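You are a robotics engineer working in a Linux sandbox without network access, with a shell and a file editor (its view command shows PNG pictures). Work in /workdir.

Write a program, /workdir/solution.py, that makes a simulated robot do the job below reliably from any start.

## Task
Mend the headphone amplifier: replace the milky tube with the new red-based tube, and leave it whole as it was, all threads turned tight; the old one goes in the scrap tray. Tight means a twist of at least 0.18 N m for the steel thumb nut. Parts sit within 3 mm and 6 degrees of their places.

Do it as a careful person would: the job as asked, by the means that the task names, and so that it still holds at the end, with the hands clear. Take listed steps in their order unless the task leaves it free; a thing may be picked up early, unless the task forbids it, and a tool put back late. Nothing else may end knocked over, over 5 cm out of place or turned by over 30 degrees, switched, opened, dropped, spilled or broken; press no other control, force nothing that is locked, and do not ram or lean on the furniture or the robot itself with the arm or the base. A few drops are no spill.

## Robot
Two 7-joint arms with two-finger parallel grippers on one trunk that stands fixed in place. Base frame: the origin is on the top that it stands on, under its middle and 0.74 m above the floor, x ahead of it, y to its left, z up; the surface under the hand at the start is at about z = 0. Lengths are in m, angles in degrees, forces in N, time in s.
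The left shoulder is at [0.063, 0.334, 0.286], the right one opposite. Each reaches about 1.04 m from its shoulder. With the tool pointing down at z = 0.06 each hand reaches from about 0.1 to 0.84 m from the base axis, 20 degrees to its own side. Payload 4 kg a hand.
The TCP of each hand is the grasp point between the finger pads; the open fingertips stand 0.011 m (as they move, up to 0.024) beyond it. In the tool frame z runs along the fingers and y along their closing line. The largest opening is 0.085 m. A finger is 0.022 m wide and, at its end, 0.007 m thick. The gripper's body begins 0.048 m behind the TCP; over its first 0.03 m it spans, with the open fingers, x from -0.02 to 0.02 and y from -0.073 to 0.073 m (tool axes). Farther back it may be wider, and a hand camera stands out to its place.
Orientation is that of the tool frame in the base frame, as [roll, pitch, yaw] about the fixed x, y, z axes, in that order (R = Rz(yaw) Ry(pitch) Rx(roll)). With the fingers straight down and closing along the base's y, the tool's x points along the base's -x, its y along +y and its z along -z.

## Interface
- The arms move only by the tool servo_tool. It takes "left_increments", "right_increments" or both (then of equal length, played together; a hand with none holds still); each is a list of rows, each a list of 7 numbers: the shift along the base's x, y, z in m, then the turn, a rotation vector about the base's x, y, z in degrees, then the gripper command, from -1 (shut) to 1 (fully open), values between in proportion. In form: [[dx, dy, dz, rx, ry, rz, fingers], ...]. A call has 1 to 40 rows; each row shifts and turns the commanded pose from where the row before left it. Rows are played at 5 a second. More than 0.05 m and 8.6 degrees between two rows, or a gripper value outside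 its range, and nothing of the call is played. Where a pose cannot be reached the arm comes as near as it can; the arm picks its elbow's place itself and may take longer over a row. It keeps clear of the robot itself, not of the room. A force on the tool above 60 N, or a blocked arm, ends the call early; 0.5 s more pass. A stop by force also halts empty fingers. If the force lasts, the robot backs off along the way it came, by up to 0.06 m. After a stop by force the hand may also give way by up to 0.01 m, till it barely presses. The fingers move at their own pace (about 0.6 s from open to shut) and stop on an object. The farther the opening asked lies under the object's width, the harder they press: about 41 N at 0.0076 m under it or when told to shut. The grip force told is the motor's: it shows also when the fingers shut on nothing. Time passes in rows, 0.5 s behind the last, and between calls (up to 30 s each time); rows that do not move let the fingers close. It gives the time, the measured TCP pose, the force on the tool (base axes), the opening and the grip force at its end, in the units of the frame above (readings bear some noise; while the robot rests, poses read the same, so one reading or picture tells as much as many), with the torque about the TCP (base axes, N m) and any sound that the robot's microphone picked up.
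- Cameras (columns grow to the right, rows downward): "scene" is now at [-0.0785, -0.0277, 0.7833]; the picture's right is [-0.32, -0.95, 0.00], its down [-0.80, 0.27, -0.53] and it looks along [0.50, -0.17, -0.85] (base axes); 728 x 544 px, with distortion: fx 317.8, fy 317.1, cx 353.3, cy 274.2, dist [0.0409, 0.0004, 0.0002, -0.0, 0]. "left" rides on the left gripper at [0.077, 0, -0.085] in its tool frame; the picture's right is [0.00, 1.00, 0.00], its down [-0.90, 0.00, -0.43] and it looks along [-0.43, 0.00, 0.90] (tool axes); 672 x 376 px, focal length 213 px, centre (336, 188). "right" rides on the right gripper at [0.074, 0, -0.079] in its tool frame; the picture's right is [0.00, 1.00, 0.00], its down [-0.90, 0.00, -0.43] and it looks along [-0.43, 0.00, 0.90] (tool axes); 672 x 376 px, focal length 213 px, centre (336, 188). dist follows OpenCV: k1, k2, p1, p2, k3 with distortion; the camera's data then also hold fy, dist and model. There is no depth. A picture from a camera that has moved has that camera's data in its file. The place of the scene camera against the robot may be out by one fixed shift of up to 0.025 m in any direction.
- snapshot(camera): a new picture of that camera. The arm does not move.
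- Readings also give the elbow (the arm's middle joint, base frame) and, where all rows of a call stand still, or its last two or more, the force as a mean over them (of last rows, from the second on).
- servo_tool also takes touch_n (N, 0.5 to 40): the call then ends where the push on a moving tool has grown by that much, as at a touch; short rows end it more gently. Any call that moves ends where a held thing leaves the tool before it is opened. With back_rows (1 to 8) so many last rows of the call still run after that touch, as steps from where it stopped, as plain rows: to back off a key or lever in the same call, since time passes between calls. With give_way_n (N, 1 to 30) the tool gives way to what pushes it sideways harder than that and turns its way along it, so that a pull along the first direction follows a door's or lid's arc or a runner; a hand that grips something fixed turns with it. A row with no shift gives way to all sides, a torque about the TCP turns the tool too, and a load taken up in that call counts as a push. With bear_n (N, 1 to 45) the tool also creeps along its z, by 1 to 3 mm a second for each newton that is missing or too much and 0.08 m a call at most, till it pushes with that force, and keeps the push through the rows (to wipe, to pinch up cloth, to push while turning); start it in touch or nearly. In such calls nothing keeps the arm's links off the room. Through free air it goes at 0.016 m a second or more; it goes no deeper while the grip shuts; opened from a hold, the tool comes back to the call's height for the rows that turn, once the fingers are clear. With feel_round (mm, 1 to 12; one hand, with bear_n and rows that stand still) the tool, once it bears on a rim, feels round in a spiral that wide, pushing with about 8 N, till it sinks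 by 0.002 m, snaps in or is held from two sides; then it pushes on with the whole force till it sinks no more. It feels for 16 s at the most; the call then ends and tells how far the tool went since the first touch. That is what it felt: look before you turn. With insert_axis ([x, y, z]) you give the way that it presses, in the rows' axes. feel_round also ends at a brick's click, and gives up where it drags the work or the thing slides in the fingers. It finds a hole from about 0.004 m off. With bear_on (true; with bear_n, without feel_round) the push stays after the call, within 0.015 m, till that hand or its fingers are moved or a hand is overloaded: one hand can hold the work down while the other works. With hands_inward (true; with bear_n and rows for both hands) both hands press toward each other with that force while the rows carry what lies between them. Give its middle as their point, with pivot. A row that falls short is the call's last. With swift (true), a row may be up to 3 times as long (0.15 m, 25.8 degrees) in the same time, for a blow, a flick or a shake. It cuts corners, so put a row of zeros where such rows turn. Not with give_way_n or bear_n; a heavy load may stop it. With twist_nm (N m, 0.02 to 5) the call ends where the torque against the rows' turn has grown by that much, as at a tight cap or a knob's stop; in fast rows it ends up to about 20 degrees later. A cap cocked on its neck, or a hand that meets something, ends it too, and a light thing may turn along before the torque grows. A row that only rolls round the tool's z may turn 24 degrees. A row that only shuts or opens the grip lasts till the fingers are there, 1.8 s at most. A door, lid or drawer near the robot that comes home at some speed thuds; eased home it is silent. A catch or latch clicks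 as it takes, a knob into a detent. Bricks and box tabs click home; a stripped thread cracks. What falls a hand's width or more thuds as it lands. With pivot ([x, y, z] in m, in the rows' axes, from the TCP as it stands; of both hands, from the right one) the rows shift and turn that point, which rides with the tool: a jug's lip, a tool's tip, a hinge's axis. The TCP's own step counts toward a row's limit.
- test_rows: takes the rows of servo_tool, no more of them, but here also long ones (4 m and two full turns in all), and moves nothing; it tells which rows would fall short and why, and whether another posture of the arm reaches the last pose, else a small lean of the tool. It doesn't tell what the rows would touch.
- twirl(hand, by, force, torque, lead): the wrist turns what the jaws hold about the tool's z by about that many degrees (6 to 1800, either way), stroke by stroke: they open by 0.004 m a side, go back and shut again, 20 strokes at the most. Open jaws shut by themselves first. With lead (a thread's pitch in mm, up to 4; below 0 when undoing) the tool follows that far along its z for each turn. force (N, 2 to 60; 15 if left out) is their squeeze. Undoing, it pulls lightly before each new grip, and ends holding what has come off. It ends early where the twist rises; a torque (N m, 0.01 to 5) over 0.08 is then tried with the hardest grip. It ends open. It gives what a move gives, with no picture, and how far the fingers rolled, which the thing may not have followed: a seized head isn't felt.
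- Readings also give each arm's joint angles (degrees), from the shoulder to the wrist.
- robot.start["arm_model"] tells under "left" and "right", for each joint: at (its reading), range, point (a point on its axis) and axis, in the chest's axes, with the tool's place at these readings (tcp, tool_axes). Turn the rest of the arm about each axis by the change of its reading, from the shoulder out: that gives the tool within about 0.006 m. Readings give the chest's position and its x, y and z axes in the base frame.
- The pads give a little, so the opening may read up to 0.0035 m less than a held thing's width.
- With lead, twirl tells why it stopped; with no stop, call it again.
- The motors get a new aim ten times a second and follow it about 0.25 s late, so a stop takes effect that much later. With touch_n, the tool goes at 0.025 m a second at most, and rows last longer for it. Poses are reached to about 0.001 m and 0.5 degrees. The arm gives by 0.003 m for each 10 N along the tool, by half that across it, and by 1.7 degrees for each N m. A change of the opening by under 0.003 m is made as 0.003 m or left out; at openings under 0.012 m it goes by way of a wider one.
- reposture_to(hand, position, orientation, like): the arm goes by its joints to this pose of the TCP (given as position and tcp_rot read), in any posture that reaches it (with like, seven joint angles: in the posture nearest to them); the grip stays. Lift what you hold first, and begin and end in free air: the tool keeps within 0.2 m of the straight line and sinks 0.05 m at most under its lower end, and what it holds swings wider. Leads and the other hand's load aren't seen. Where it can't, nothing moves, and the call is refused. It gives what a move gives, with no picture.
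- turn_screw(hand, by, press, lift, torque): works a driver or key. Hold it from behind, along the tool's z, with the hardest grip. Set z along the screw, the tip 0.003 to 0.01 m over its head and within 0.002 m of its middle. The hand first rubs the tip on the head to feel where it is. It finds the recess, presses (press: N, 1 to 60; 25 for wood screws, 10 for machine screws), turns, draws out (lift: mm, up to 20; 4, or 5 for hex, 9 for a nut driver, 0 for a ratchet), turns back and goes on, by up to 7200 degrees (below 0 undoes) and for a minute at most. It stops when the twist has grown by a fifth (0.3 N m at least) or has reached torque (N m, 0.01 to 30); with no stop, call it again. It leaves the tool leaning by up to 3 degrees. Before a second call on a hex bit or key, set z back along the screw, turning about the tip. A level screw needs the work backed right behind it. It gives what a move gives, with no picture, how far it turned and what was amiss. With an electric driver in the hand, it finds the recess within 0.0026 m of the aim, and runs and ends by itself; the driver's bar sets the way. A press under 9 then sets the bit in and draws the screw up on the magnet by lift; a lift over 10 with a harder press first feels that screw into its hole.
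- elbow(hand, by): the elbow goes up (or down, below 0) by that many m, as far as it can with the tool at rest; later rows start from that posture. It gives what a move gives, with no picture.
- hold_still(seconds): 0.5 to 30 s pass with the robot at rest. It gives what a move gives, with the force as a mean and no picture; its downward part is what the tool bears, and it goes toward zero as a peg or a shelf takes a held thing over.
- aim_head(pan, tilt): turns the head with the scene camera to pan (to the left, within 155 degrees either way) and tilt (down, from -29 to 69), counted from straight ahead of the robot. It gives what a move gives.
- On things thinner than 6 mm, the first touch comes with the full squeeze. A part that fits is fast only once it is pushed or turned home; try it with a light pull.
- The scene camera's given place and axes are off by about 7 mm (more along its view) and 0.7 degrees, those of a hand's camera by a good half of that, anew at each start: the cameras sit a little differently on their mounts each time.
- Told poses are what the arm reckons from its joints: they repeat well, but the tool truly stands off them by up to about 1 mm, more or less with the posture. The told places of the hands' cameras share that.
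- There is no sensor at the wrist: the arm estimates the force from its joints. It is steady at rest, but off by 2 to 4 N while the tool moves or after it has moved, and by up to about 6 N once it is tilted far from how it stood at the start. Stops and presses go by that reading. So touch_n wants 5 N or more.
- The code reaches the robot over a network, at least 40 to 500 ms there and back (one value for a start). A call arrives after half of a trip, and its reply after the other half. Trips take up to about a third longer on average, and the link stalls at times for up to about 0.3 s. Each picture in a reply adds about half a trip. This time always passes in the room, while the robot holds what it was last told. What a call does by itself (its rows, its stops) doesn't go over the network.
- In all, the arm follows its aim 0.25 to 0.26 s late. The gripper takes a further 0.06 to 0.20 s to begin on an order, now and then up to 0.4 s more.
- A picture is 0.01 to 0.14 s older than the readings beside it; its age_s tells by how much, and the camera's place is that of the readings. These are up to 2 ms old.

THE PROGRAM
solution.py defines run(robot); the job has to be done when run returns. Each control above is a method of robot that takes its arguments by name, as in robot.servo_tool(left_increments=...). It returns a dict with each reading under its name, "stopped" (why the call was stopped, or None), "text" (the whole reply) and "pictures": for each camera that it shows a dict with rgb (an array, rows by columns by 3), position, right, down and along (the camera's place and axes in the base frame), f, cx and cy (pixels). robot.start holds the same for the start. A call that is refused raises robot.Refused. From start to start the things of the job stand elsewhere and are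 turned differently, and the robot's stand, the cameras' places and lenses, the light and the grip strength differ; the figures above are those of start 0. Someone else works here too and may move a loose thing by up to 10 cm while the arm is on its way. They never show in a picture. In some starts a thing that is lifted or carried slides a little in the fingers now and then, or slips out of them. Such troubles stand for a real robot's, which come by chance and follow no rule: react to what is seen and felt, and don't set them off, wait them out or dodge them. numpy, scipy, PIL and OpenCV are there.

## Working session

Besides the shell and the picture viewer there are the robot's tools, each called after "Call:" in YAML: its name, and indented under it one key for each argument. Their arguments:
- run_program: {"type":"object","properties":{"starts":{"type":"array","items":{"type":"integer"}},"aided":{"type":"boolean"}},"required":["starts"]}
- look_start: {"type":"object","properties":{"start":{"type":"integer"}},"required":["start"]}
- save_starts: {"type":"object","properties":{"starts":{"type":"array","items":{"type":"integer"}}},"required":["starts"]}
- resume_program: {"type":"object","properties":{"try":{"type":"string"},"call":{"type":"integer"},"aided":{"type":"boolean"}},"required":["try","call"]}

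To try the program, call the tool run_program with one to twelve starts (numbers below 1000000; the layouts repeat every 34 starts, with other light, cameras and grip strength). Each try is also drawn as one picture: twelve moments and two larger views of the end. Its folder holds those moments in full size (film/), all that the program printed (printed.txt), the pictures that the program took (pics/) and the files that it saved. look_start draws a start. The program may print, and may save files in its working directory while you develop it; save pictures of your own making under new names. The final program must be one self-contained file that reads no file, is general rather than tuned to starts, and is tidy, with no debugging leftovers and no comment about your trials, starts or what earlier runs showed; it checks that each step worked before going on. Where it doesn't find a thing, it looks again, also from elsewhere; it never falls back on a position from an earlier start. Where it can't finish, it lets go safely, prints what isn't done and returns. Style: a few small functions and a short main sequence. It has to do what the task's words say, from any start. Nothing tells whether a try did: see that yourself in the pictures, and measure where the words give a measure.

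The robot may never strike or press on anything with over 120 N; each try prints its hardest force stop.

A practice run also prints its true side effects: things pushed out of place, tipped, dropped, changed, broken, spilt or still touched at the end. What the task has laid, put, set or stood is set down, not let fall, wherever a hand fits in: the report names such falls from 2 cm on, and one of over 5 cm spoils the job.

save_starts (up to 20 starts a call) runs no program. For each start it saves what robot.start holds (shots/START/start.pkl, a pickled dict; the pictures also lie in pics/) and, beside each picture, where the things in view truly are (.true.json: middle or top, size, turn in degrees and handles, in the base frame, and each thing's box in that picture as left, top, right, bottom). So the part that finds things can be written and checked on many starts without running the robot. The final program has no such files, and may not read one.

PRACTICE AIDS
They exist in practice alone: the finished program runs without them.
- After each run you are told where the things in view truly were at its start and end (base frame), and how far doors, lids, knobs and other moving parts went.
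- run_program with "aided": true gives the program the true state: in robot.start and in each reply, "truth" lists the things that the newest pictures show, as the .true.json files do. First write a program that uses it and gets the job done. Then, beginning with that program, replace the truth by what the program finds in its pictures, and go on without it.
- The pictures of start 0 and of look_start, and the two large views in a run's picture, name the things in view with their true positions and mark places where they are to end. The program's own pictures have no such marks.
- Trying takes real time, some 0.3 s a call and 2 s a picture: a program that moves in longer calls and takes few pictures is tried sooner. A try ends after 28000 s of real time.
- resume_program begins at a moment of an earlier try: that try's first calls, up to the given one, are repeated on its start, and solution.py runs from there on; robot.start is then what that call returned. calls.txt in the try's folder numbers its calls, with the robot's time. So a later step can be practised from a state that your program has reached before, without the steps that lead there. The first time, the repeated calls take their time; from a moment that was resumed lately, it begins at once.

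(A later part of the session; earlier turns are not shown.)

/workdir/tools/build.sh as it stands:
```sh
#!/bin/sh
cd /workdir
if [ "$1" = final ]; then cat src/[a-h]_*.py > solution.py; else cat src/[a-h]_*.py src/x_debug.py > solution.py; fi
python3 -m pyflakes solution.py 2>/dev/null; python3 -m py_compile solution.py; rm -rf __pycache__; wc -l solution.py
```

```bash
cd /workdir && cat src/g_handling.py src/x_debug.py
```

```text
# ---------------------------------------------------------------- where things go

def on_the_mat(bench, part):
    """Upright frames on free spots from which the working arm can take the part again."""
    for spot in bench.free_spots(part):
        frames = [spot @ turn for turn in part.turns]
        if any(bench.arm.strain(tcp, hover(tcp)) < 0.9 and bench.fits(bench.arm, tcp, part.open + 0.004, part)
               for tcp in frames @ downward(z=part.grip)):
            yield frames


def in_its_seat(bench, part):
    return [bench.amp.frame @ part.seat], [bench.amp.frame @ part.seat @ turn for turn in part.turns]


def in_the_tray(bench, part):
    """Frames in which the tube leans far over, with its pins on the tray's floor."""
    for tilt, yaw in product((90, 75, 60, 52, 45, 35), (0, 30, -30, 60, -60, 90)):
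        yield [bench.tray.frame @ pose(z=0.018, yaw=yaw + half) @ pose(x=-0.022, pitch=tilt) @ pose(z=-0.009) @ turn
               for half in (0, 180) for turn in part.turns[:4]]


def lying_on_the_mat(bench, part, turns=12):
    """Lying frames on roomy spots, in all directions."""
    for spot in bench.free_spots(Part("room", [], (0.08, 0.08, 0.03)), part):
        yield [pose(*spot[:2, 3], BOARD_TOP + part.size[0] / 2 + 0.001, yaw, 90) @ pose(z=-part.size[2] / 2) @ turn
               for yaw in range(0, 360, 15) for turn in part.turns[:turns]]


def handy_for_tipping(bench, part):
    """Frames in which the part lies, or is upside down, and the working arm can tip it with ease; none if that is so already."""
    def handy(frame):
        return bench.arm.strain(frame @ hold, hover(frame @ hold)) < 0.75 and bench.fits(bench.arm, frame @ hold, part.open + 0.01, part)

    if part.tilt == 90:
        hold, groups = crosswise(waists(part)[0], 0, 50, 0, 0, 0.02), lying_on_the_mat(bench, part, 1)
    else:
        hold, groups = crosswise(part.size[2] - waists(part)[0], 0, 130, 0, 0, 0.02), (
            spot @ part.foot @ part.turns for spot in bench.free_spots(part))
    return [] if handy(part.frame) else (filter(handy, frames) for frames in groups)


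def waists(part):
    """How far from its foot a round part is taken in order to tip it up, and where else if there is no room."""
    return list(dict.fromkeys(max(share * part.size[2], 0.014) for share in (0.65, 0.28)))


def hover(tcp):
    return raised(tcp, np.clip(0.22 - tcp[2, 3], 0.04, 0.09))


def crosswise(along, spin, lean, skew, yaw, back=0.0175):
    """A hold across a round part: so far from its foot, spun about its axis, leaning to its tip and turned about the vertical."""
    return pose(z=along, roll=skew) @ pose(yaw=spin, pitch=-lean) @ downward(z=back, yaw=yaw)


def first_that_fit(bench, arm, part, families):
    for family in families:
        yield from islice((hold for hold in family
                           if all(bench.fits(arm, part.frame @ hold, opening, part) for opening in (part.open, part.size[1]))), 1)


def top_holds(bench, arm, part):
    """Poses of the TCP, in the part's frame, from straight above a part that stands on either end."""
    return first_that_fit(bench, arm, part, ([part.foot @ turn @ downward(z=part.grip + more) for more in (0, 0.001)] for turn in part.turns))


def tipping_holds(bench, arm, part):
    """Holds from which the arm can stand a lying part up, or lay one down that is upside down."""
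    if part.tilt == 90:
        ways = product(waists(part), (0, 10, -10, 20, -20), (50, 58, 42), (0, 180))
    else:
        ways = product([part.size[2] - waists(part)[0]], range(0, 360, 30), (130,), (0, 180))
    return first_that_fit(bench, arm, part, ([crosswise(along, spin, lean, 0, yaw, back) for back in np.arange(0.014, 0.0201, 0.001)]
                                             for along, spin, lean, yaw in ways))


def cramped_holds(bench, arm, part):
    """Holds on a standing part that are higher up, off its middle or leaning."""
    shifts = dict.fromkeys(np.array([0, 1, -1, 2, -2]) * (part.size[0] - part.size[1]) / 5)
    heights = np.arange(part.grip - 0.022, part.size[2] - min(0.012, part.size[2] / 2 - 0.001), 0.002)
    return first_that_fit(bench, arm, part, ([part.foot @ turn @ pose(x, 0, z, pitch=lean) @ downward(z=0.022) for z in heights]
                                             for lean, x, turn in product((0, -15, 15, -30, -45), shifts, part.turns)))


def roomy_holds(bench, arm, part):
    """Holds on a lying part that leave the hand room, as square and as near its middle as can be.

    Taken askew, it turns into line between the fingers.
    """
    def room(hold):
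        return min(bench.room(arm, part.frame @ hold, part.open, solids), 0.1 * (0.98 - arm.strain(hover(part.frame @ hold))), 0.004)

    def cost(values, yaw):
        return abs(values[0] - 0.56 * part.size[2]) / 10 + abs(values[3]) / 8000 - 2 * room(crosswise(*values, yaw))

    solids = bench.solids(part)
    for along, lean, yaw in product(np.multiply([(0.48, 0.75), (0.28, 0.48)], part.size[2]), ((40, 100), (100, 140)), (0, 180)):
        best = differential_evolution(cost, [along, (-32, 32), lean, (-20, 20)], (yaw,), maxiter=30, popsize=10, polish=False)
        if room(hold := crosswise(*best.x, yaw)) > 0.001:
            yield hold


def plan(bench, arm, part, goals, most=0.98, holds=top_holds):
    """A goal to which the arm can bring the part with at most this strain, and the hold for that; None if there is none.

    The goals come in groups, the best group first. Within a group, little strain and level fingers count.
    """
    start = arm.tcp if arm is bench.busy else bench.ready(arm)
    if arm.load:
        ways = [(arm.hold, [start])]
    else:
        arm.opening = part.open
        ways = ((hold, bench.route(arm, start, part.frame @ hold)) for hold in holds(bench, arm, part)
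                if arm.strain(part.frame @ hold, hover(part.frame @ hold)) < most)
    ways, refused = list(islice(filter(last, ways), 12)), 0
    for group in goals(bench, part) if ways else []:
        options = [(max(arm.strain(goal @ hold, hover(goal @ hold), there[-1]), 0.4),
                    abs(there[-1][2, 1]) + abs((goal @ hold)[2, 1]), goal, hold, there)
                   for goal in group for hold, there in ways if there and bench.fits(arm, goal @ hold, part.open, part)]
        for strain, _, goal, hold, there in sorted(options, key=lambda option: option[0] + option[1]):
            back = (there and strain < most and refused < 30 and bench.route(arm, hover(goal @ hold), bench.ready(arm))
                    and bench.route(arm, there[-1], goal @ hold, part, hold))
            if back:
                bench.use(arm)
                if arm.can_follow(there + back):
                    return goal, hold
                refused += 1
                if not arm.can_follow(there):
                    there.clear()
    return None


def choices(bench, part, goals):
    """Arms, goals, strains and holds to try, the best first. A part that lies, or is hard to get at, goes by way of the mat."""
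    arms = bench.arm, bench.helper
    if part.upright:
        ways = (goals, top_holds), (on_the_mat, top_holds), (on_the_mat, cramped_holds)
        return [(arm, aim, most, holds) for (aim, holds), arm, most in product(ways, arms, (0.85, 0.97))
                if arm is bench.arm or aim is not in_its_seat]
    ways = {90: ((on_the_mat, 0.85, tipping_holds), (handy_for_tipping, 0.97, roomy_holds),
                 (on_the_mat, 0.97, tipping_holds), (lying_on_the_mat, 0.97, roomy_holds)),
            180: ((lying_on_the_mat, 0.95, tipping_holds), (handy_for_tipping, 0.97, top_holds), (handy_for_tipping, 0.97, cramped_holds))}
    return [(arm, *way) for way, arm in product(ways[part.tilt], arms)]


# ---------------------------------------------------------------- taking and setting down

PECKS = [pose(x / 1000, y / 1000) for x, y in ((0, 0), (0, 0), (1.5, 0), (-1.5, 0), (0, 1.5), (0, -1.5), (3, 0), (-3, 0),
                                              (1.5, 1.5), (-1.5, 1.5), (-1.5, -1.5), (1.5, -1.5), (0, 3), (0, -3))]


def take(bench, arm, part, hold):
    """Comes down on the part with open fingers, looking on the way, and grips it.

    The camera sees a lying tube too slantwise to do more than confirm its place, and a tumbled part even for that.
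    """
    arm.opening, planned = part.open, part.frame
    bench.travel(arm, hover(part.frame @ hold))
    for _ in range(1 + part.upright):
        seen = (part.other_ways_up and not part.upright) or locate(bench, arm, part)
        shift, turn = step_between(planned, part.frame)
        if not seen or norm(shift) > (0.008 if part.upright else 0.018) or norm(turn) > 15:
            raise Trouble(f"the {part.name} is not where it was")
        if not part.upright:
            part.frame = planned
        arm.settle(raised(part.frame @ hold, 0.04))
    if arm.move(part.frame @ hold, 0.005, touch_n=8):
        raise Trouble(f"the fingers met something on their way to the {part.name}")
    arm.settle(part.frame @ hold)
    if not -0.0045 < arm.grip(part.shut) - part.size[1] < (0.0045 if part.upright else 0.011):
        arm.grip(part.open)
        raise Trouble(f"the fingers missed the {part.name}")
    arm.load, arm.hold = part, inv(part.frame) @ arm.tcp


def let_go(bench, arm, frame):
    """Leaves the load at this frame and lifts the hand clear of it."""
    part, arm.load = arm.load, None
    bench.update(part, frame)
    arm.grip(part.open)
    arm.move(hover(arm.tcp), 0.02)


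def check_hold(arm, view, hold, sag=0.002, in_front=()):
    """Corrects the hold by what the picture shows of the load, which may have slid down in the fingers."""
    def fitted(view, slide):
        return fit([view], part.shapes, raised(arm.tcp @ inv(hold), -slide), (0.002, 0.002, sag, 0, 0, 0 if part.round else 1))

    part = arm.load
    slides = np.arange(0, min(part.size[2], 0.027), 0.005) if sag else [0]
    slide = max(slides, key=lambda slide: fitted(view, slide)[2] - 0.12 * (slide > 0))
    frame, _, support = fitted(view.without(*in_front), slide)
    if support > SEEN + 0.12 * (slide > 0):
        arm.hold = inv(frame) @ arm.tcp
    part.frame = arm.carried


def set_down(bench, arm, goal):
    """Lowers the load until it touches, and lets go if that is at the right height."""
    part, hold = arm.load, arm.hold
    bench.travel(arm, hover(goal @ hold))
    for allowed in (0.006, 0.012):
        touched = arm.move(raised(goal @ hold, -0.012), 0.004, touch_n=6)
        if arm.height(goal) > allowed:
            check_hold(arm, arm.look(), hold)
        if touched and arm.height(goal) < allowed:
            return let_go(bench, arm, raised(arm.carried, -arm.height(goal)))
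    bench.clutter.append((goal, part.size))
    raise Trouble(f"the {part.name} does not come to rest where it should")


def line_up(bench, arm, seat, height, hold, radius=0):
    """Looks at the load and at the amplifier, and brings the load to this height over a frame in the amplifier's."""
    view = arm.look()
    check_hold(arm, view, hold, in_front=[placed(bench.amp.frame, tube) for tube in OUTPUT_TUBES if arm.carried[2, 3] < 0.125])
    frame, support = standing(bench, view, bench.amp, radius)
    if support > SEEN:
        bench.update(bench.amp, frame)
    arm.settle(raised(bench.amp.frame @ seat @ arm.hold, height))


def put_in(bench, arm, goal):
    """Lowers the load into its seat, and where it catches tries again a little to the side.

    The tube has to snap in. The other parts are held firmly enough to feel round for the way in.
    """
    part, seat, hold = arm.load, inv(bench.amp.frame) @ goal, arm.hold
    snaps = part is bench.new
    bench.travel(arm, raised(goal @ hold, 0.195 - goal[2, 3]))
    line_up(bench, arm, seat, 0.175 - goal[2, 3], hold, 0.13)
    if arm.move(raised(bench.amp.frame @ seat @ arm.hold, part.entry + 0.008), 0.004, touch_n=6):
        arm.move(raised(arm.tcp, 0.008))
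    for peck in PECKS if snaps else PECKS[:6]:
        line_up(bench, arm, seat @ peck, arm.height(goal), hold)
        arm.move(raised(bench.amp.frame @ seat @ peck @ arm.hold, -0.015), 0.003, touch_n=22 if snaps else 7)
        if not snaps and 0.0045 < arm.height(goal) < part.entry + 0.004:
            arm.play([[0] * 6] * 2, bear_n=9, feel_round=3)
        if "snap" in arm.reply["text"] if snaps else arm.height(goal) < 0.0045:
            part.seated = True
            return let_go(bench, arm, goal)
        arm.move(raised(arm.tcp, max(0.01, part.entry + 0.008 - arm.height(goal))), 0.004)
    raise Trouble(f"the {part.name} does not go into its place")


# ---------------------------------------------------------------- the thumb nuts

PITCH, THREAD, TIGHT = 0.001, 0.0062, 0.18


def over_post(bench, arm, nut, height, yaw):
    point = raised(bench.amp.frame @ nut.seat, nut.grip + height)[:3, 3]
    return downward(*point, arm.facing(point) + yaw)


def stroke(bench, arm, nut, height, start, end, **options):
    """Grips the nut anew and turns it; start and end are the hand's yaws from the middle of its range."""
    target, arm.load = over_post(bench, arm, nut, height, start), None
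    arm.roll(start - wrapped(heading(arm.tcp[:3, 0]) - arm.facing(target[:3, 3])), opening=nut.open)
    arm.settle(target)
    arm.load, arm.hold = nut, downward(z=nut.grip)
    return arm.roll(end - start, (end - start) / 360 * PITCH, nut.shut, **options)


def comes_free(arm):
    """Pulls lightly and tells whether the hand could follow."""
    before = arm.tcp
    arm.move(raised(before, 0.0045 + max(arm.reading("ft_force")[2], 0) / 2000))
    return arm.tcp[2, 3] - before[2, 3] > 0.0025


def unscrew(bench, arm, nut):
    for count in range(24):
        stroke(bench, arm, nut, min(count * PITCH / 2, THREAD), -90, 90)
        if count >= 10 and comes_free(arm):
            return
    raise Trouble(f"the {nut.name} does not come off")


def start_thread(bench, arm, goal):
    """Sets the nut on its post and turns it, until a light pull shows that it has caught."""
    nut, hold = arm.load, arm.hold
    start = over_post(bench, arm, nut, 0.028, 115)
    seat = inv(bench.amp.frame) @ start @ inv(hold)
    seat[:3, 3] = nut.seat[:3, 3]
    bench.travel(arm, start)
    for peck in PECKS:
        line_up(bench, arm, seat @ peck, 0.016, hold, 0.13)
        arm.move(raised(arm.tcp, -0.02), 0.002, touch_n=6)
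        arm.roll(-230, -0.001)
        if not comes_free(arm):
            nut.seated = True
            return let_go(bench, arm, goal)
        arm.move(raised(arm.tcp, 0.008))
        arm.roll(230)
    raise Trouble(f"the {nut.name} does not catch its thread")


def twists(arm):
    """Turns on in small steps with the hardest grip, and returns the torques met on the way, the highest last."""
    torques = []
    for _ in range(8):
        arm.roll(-6, opening=0.0)
        torques.append(arm.reading("ft_torque")[2])
    return sorted(torques)


def tighten(bench, nut):
    """Runs the nut down until, twice in a row, it takes clearly more twist than asked. Tells whether it came to that."""
    arm, free, firm = bench.arm, [], 0
    for count in range(1, 20):
        stiff = stroke(bench, arm, nut, max(THREAD - count * PITCH / 2, 0), 100, -80, twist_nm=0.25)
        if count <= 2:
            free += twists(arm)
        elif stiff or count > 10:
            firm = firm + 1 if np.mean(twists(arm)[-2:]) - np.mean(free) > TIGHT + 0.03 else 0
        if firm == 2:
            break
    let_go(bench, arm, nut.frame)
    return firm == 2


# ================================================================ development hooks
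import time as _time, traceback as _tb, pickle as _pickle, warnings as _w, copy as _copy, os as _os
_w.simplefilter("ignore")
np.set_printoptions(precision=4, suppress=True, linewidth=200)
_LOG = open("log.txt", "w")
_S = {"n": 0, "t": 0, "truth": [], "bench": None, "pic": 0, "looks": [], "steps": [], "step": 0, "depth": 0}
_RESUME = None
_STOP = 99
def log(*a):
    _print(f"[{_S['t']:.0f}]", *a, file=_LOG, flush=True)
_STD = ('time_s', 'left_', 'right_', 'chest', 'head pan', 'left joints', 'right joints', 'truth', 'every row')
def _state(b):
    if b is None: return None
    things = [b.amp] + b.parts
    return dict(board=b.board, cage_spot=b.cage_spot, clutter=list(b.clutter), arm=b.arm and b.arm.side, busy=b.busy and b.busy.side,
                parts={p.name: (p.frame, p.seated) for p in things},
                arms={a.side: dict(mount=a.mount, opening=a.opening, load=a.load and a.load.name, hold=a.hold,
                                   reply={k: v for k, v in a.reply.items() if k.startswith(("left_", "right_"))}) for a in b.arms})
def _restore(b, s):
    by = {p.name: p for p in [b.amp] + b.parts}; arms = {a.side: a for a in b.arms}
    b.board, b.cage_spot, b.arm, b.busy = s["board"], s["cage_spot"], arms.get(s["arm"]), arms.get(s["busy"])
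    b.clutter = s.get("clutter", [])
    for n, (f, seated) in s["parts"].items(): by[n].frame, by[n].seated = f, seated
    for side, d in s["arms"].items():
        a = arms[side]; a.mount, a.opening, a.load, a.hold, a.reply = d["mount"], d["opening"], by.get(d["load"]), d["hold"], d["reply"]
class _Proxy:
    def __init__(s, r): s._r = r; s.start = r.start; s.Refused = r.Refused
    def __getattr__(s, name):
        def call(**k):
            r = getattr(s._r, name)(**k); _S["n"] += 1; _S["t"] = r.get("time_s", _S["t"])
            if name == "snapshot":
                _S["truth"] = r.get("truth", []); _S["pic"] += 1
                _S["looks"].append(dict(camera=k["camera"], t=_S["t"], truth=_S["truth"], state=_state(_S["bench"]), where=[f.name for f in _tb.extract_stack() if f.name not in ("g", "call", "look")][-3:]))
            b = _S["bench"]; arm = b and b.busy
            if arm and arm.load and arm.hold is not None and f"{arm.side}_position" in r:
                c = placed(pose(*r[f"{arm.side}_position"], *r[f"{arm.side}_tcp_rot"][::-1]) @ inv(arm.hold), np.array([0, 0, arm.load.size[2] / 2]))
                ts = [t for t in r.get("truth", []) if t["name"] == _NAMES[arm.load.name] and "centre" in t]
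                if ts:
                    t = min(ts, key=lambda t: norm(t["centre"] - c)); d = (t["centre"] - c) * 1000
                    if norm(d - _S.get("d", 0)) > 3 and _S.get("dn", 0) < 400:
                        _S["d"], _S["dn"] = d, _S.get("dn", 0) + 1; log("   slide", name, arm.load.name, d.round(), "tilt", t["tilt"], "z", round(c[2], 3))
            else: _S["d"] = 0
            extra = [l[:160] for l in r["text"].split("\n") if not l.startswith(_STD) and name != "snapshot" and "asked" not in l]
            if extra and (name, extra[0][:70]) != _S.get("said") and name != "elbow":
                _S["said"] = name, extra[0][:70]
                h = "left" if "left_increments" in k or k.get("hand") == "left" else "right"
                log("   !", name, extra, r.get(h + "_position"), r.get(h + "_ft_force"), r.get(h + "_grip_width"))
            return r
        return call
_NAMES = {"amplifier": "headphone amplifier", "scrap tray": "scrap tray", "cage": "tube cage", "retainer bar": "retainer bar", "shield": "tube shield",
          "milky tube": "milky tube", "new tube": "red-based tube", "left thumb nut": "steel thumb nut", "right thumb nut": "steel thumb nut"}
def _sh(f): return None if f is None else " ".join(f"{v:.1f}" for v in f[:3, 3] * 1000) + " / " + " ".join(f"{v:.0f}" for v in Rotation.from_matrix(f[:3, :3]).as_euler("xyz", degrees=True))
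def _loc(f): return None if f is None else _sh(inv(_S["bench"].board) @ f)
def _err(part, frame):
    c = placed(frame, np.array([0, 0.032, 0.0845] if part.name == "amplifier" else [0, 0, part.size[2] / 2]))
    ts = [t for t in _S["truth"] if t["name"] == _NAMES[part.name] and "centre" in t]
    if not ts: return ""
    t = min(ts, key=lambda t: norm(t["centre"] - c))
    return f"err {((c - t['centre']) * 1000).round(1)}" + ("" if part.round else f" yaw {wrapped(heading(frame[:3, 0]) - t['yaw']):.1f}") + (f" tilt {t['tilt']}" if t["tilt"] else "")
def _wrap(name, before=None, after=None):
    if name not in globals(): return
    f = globals()[name]
    def g(*a, **k):
        if _RESUME and _S["step"] < _RESUME[0]: return None
        if before: before(*a, **k)
        t = _time.process_time(); r = f(*a, **k)
        if after: after(r, _time.process_time() - t, *a, **k)
        return r
    globals()[name] = g
def _cpu(dt): return f"cpu {dt:.1f}" if dt > 1 else ""
def _fit_after(r, dt, views, shapes, frame, *a, **k):
    b = _S["bench"]
    if len(views) > 1: log("survey", len(views), _sh(r[0]), _sh(r[1]), round(r[2], 2))
_wrap("fit", after=_fit_after)
_wrap("check_hold", after=lambda r, dt, arm, *a, **k: log(f"     #{_S['pic']} held", arm.load.name, "d", _sh(inv(arm.hold)), _err(arm.load, arm.carried), "w", arm.reading("grip_width")))
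_wrap("standing", after=lambda r, dt, b, v, part, *a: log(f"     #{_S['pic']} standing", part.name, f"sup {r[1]:.2f}", _loc(r[0]), _err(part, r[0]), _cpu(dt)))
_wrap("refit_tube", after=lambda r, dt, b, v, t, f: r[1] > 0.2 and log(f"     #{_S['pic']} tube", f"{r[1]:.2f}", _loc(r[0]), _err(t, r[0])))
_wrap("plan", after=lambda r, dt, b, arm, part, goals, most=0, holds=top_holds: log("  plan", arm.side, part.name, goals.__name__, most, holds.__name__[:5], None if r is None else _loc(r[0]) + " hold " + _sh(r[1]), _cpu(dt)))
_wrap("take", after=lambda r, dt, b, arm, part, hold: log("  took", arm.reading("grip_width"), arm.reading("finger_force"), "q", arm.reading("joint angles").round(), "F", arm.reading("ft_force")))
_wrap("let_go", before=lambda b, arm, frame: log("  let go", arm.load.name, _loc(arm.tcp @ inv(arm.hold)), "F", arm.reading("ft_force"), "w", arm.reading("grip_width")))
_wrap("twists", after=lambda r, dt, arm: log("   twist", f"mean {np.mean(r):.2f} top {np.mean(r[-2:]):.2f}"))
_wrap("comes_free", after=lambda r, dt, arm: log("   free?", r, round(arm.tcp[2, 3], 4), arm.reading("ft_force")))
_move = Arm.move
def _logged_move(arm, target, step=0.04, **k):
    start = arm.tcp; r = _move(arm, target, step, **k)
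    if k and arm.load: log("   push", r, "from", _sh(inv(_S["bench"].amp.frame) @ start @ inv(arm.hold)), "to", _sh(inv(_S["bench"].amp.frame) @ arm.tcp @ inv(arm.hold)), "F", arm.reading("ft_force"))
    return r
Arm.move = _logged_move
def _step(name):
    if name not in globals(): return
    f = globals()[name]
    def g(bench, *a, **k):
        if _S["depth"]: return f(bench, *a, **k)
        _S["step"] += 1
        if _S["step"] > _STOP: raise Trouble("practice stop")
        if _RESUME:
            if _S["step"] < _RESUME[0]: return []
            if _S["step"] == _RESUME[0]: _restore(bench, _pickle.loads(_RESUME[1]))
        _S["steps"].append((_S["step"], _S["t"], _state(bench), _S["n"]))
        log("STEP", _S["step"], name, *[p.name for p in a if isinstance(p, Part)]); _S["depth"] = 1
        try: return f(bench, *a, **k)
        finally: _S["depth"] = 0
    globals()[name] = g
for _n in ("survey", "find_new_tube", "stand_up", "tighten", "find", "transfer", "inspect"): _step(_n)
_print = print
def print(*a):
    log("PRINT", *a)
    if a[0] != "twist" and not a[0].startswith("Done"): _print(*[str(x)[:70] for x in a[a[0].startswith("Trying"):]])
_Bench = Bench
def Bench(robot):
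    _S["bench"] = _Bench(robot); return _S["bench"]
_run = run
def run(robot):
    try:
        _run(_Proxy(robot))
    except Exception:
        log(_tb.format_exc()); _print(_tb.format_exc()[-200:])
    _S["steps"].append((99, _S["t"], _state(_S["bench"])))
    _pickle.dump({k: _S[k] for k in ("looks", "steps")}, open("state.pkl", "wb"))
    _print("end", _S["step"], "cpu", round(_time.process_time()))
```

```bash
cd /workdir && cat tools/lg.sh tools/sum.sh; grep -n "" runs/054_start8/log.txt | awk -F'[][]' '$2>=780 && $2<=915' | cut -c1-200 | head -70
```

```text
#!/bin/sh
# usage: lg.sh run [from-step] ; compact log
awk -v s="${2:-0}" '/ STEP /{n=$3} n>=s' /workdir/runs/$1/log.txt | sed 's/  */ /g; s/(1 is at the shoulder)//; s/None None None//' | cut -c1-${3:-170}
#!/bin/sh
# notable events per try
for d in /workdir/runs/$1_start*; do echo "== $(basename $d)"; grep -h "PRINT\| ! \|slide \|Error\|twist" $d/log.txt | grep -v "heard: pop'\]\|heard: snap'\]\|test_rows" | sed 's/  */ /g; s/PRINT //; s/Trying again://; s/; the commanded pose is now the measured one//; s/twist mean /t/; s/ top /,/' | cut -c1-${2:-130} | awk '/^\[[0-9]*\] t-?0/{printf "%s ",$2; next} {print}' | head -${3:-14}; echo; done
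191:[783]   took 0.0179 22.6 q [ 39.  18.   8. 114.  -3.  47. 105.] F [ 0.2  0.1 -0.5]
192:[792]    push True from -1.5 80.1 195.1 / 0 0 -0 to -1.6 79.2 113.7 / 0 -0 -1 F [-0.5  0.7  1.1]
193:[792]   let go retainer bar -1.2 77.7 113.7 / 0 -0 -1 F [-0.5  0.7  1.1] w 0.0179
194:[795]      #46 standing retainer bar sup 0.79 -0.7 77.8 115.0 / 0 0 -1 err [-1.   0.6  1. ] yaw -0.4 
195:[795] STEP 14 transfer shield
196:[795]   plan right shield on_the_mat 0.85 top_h -155.0 160.0 10.0 / 0 0 -0 hold 0.0 0.0 73.0 / 180 0 0 
197:[797]      #47 standing amplifier sup 0.61 -0.7 -0.4 0.0 / 0 0 -1 err [-0.4  0.3 -0.5] yaw -1.0 
198:[801]      #48 standing amplifier sup 0.50 -0.3 -0.8 0.0 / 0 0 -1 err [-0.3  0.8 -0.5] yaw -0.9 cpu 2.1
199:[813]   took 0.038 26.2 q [ 39.  22.   7. 117.  -4.  42. 106.] F [-0.5  1.4 -0.7]
200:[826]    push True from -155.7 159.3 99.7 / -0 -0 0 to -156.1 158.8 10.2 / 0 -0 0 F [ 0.1  0.5 -0.7]
201:[826]   let go shield -155.0 159.4 10.2 / 0 -0 -0 F [ 0.1  0.5 -0.7] w 0.038
202:[829]      #49 standing shield sup 0.67 -156.1 159.1 10.0 / 0 0 -0 err [ 1.1 -0.1  0. ] 
203:[829]   plan right shield on_the_mat 0 top_h -155.0 160.0 10.0 / 0 0 -0 hold 0.0 0.0 73.0 / 180 0 0 cpu 1.9
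204:[833]      #50 standing shield sup 0.66 -155.7 159.4 10.0 / 0 0 0 err [ 0.6 -0.1  0. ] 
205:[834]      #51 standing shield sup 0.49 -156.1 159.6 10.0 / 0 0 0 err [ 0.7 -0.6  0. ] 
206:[840]   took 0.038 25.7 q [  9.  23.  17. 131. -15.  27. 155.] F [-0.1  1.1  0.2]
207:[851] STEP 15 find shield
208:[852]      #52 standing shield sup 0.25 -141.4 -18.9 10.0 / 0 0 -135 err [119.6 129.2  19. ] tilt 90 
209:[852]      #52 standing shield sup 0.33 -101.2 213.6 29.0 / 0 90 0 err [-100.8   21.9   -0. ] tilt 90 
210:[852]      #52 standing shield sup 0.19 -107.1 111.4 86.0 / 180 0 45 err [ 2.7 62.2 19. ] tilt 90 
211:[852]    LOC #52 shield True 90 true 90 err [-100.8   21.9   -0. ] tilt 90
212:[857]      #53 standing shield sup 0.19 -81.5 222.2 0.0 / 0 0 -135 err [-94.3   2.7   9. ] tilt 90 
213:[857]      #53 standing shield sup 0.41 26.5 223.2 19.0 / -180 90 0 err [-144.1   51.8  -10. ] tilt 90 
214:[857]      #53 standing shield sup 0.23 -119.6 185.1 86.0 / 180 0 45 err [-41.1   1.7  19. ] tilt 90 
215:[857]    LOC #53 shield True 90 true 90 err [-144.1   51.8  -10. ] tilt 90
216:[857] LAB dropped shield 153 -> 90 [-150.  157.   29.] seen as 90
217:[857] STEP 16 transfer shield
218:[857]   plan right shield on_the_mat 0.85 tippi None cpu 4.2
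219:[857]   plan left shield on_the_mat 0.85 tippi None 
220:[857]   plan right shield handy_for_tipping 0.97 roomy -133.2 120.4 30.0 / -165 90 0 hold -13.5 -2.0 47.3 / 180 -51 9 cpu 25.2
221:[900] PRINT Trying again: the fingers missed the shield
222:[907]      #54 standing shield sup 0.20 59.3 132.5 10.0 / 0 0 -168 err [-129.1  166.    19. ] tilt 90 
223:[907]      #54 standing shield sup 0.32 27.2 222.9 19.0 / 180 90 0 err [-144.4   52.6  -10. ] tilt 90 
224:[907]      #54 standing shield sup 0.33 10.1 375.1 76.0 / 180 0 12 err [-267.5  -39.3    9. ] tilt 90 
225:[907]    LOC #54 shield True 180 true 90 err [-267.5  -39.3    9. ] tilt 90
226:[907]   plan right shield lying_on_the_mat 0.95 tippi None 
227:[907]   plan left shield lying_on_the_mat 0.95 tippi None 
228:[907]   plan right shield handy_for_tipping 0.97 top_h None 
229:[907]   plan left shield handy_for_tipping 0.97 top_h None 
230:[907]   plan right shield handy_for_tipping 0.97 cramp None 
231:[907]   plan left shield handy_for_tipping 0.97 cramp None 
232:[907] PRINT Trying again: there is no way to move the shield
233:[907] PRINT Trying again: the shield was not found
234:[907] PRINT Trying again: the shield was not found
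235:[907] PRINT Trying again: the shield was not found
236:[907] PRINT Trying again: the shield was not found
237:[907] PRINT Trying again: the shield was not found
238:[907] PRINT Trying again: the shield was not found
239:[907] PRINT Trying again: the shield was not found
240:[907] PRINT Trying again: the shield was not found
241:[907] PRINT Trying again: the shield was not found
242:[907] PRINT Trying again: the shield was not found
243:[907] LAB failed shield the shield could not be put on the mat
244:[907] PRINT Stopped: lab over. Not done: open the amplifier, scrap the milky tube, put the new tube in, close the amplifier, screw both nuts tight.
```

```bash
cd /workdir && tools/build.sh
```

```text
1462 solution.py
```

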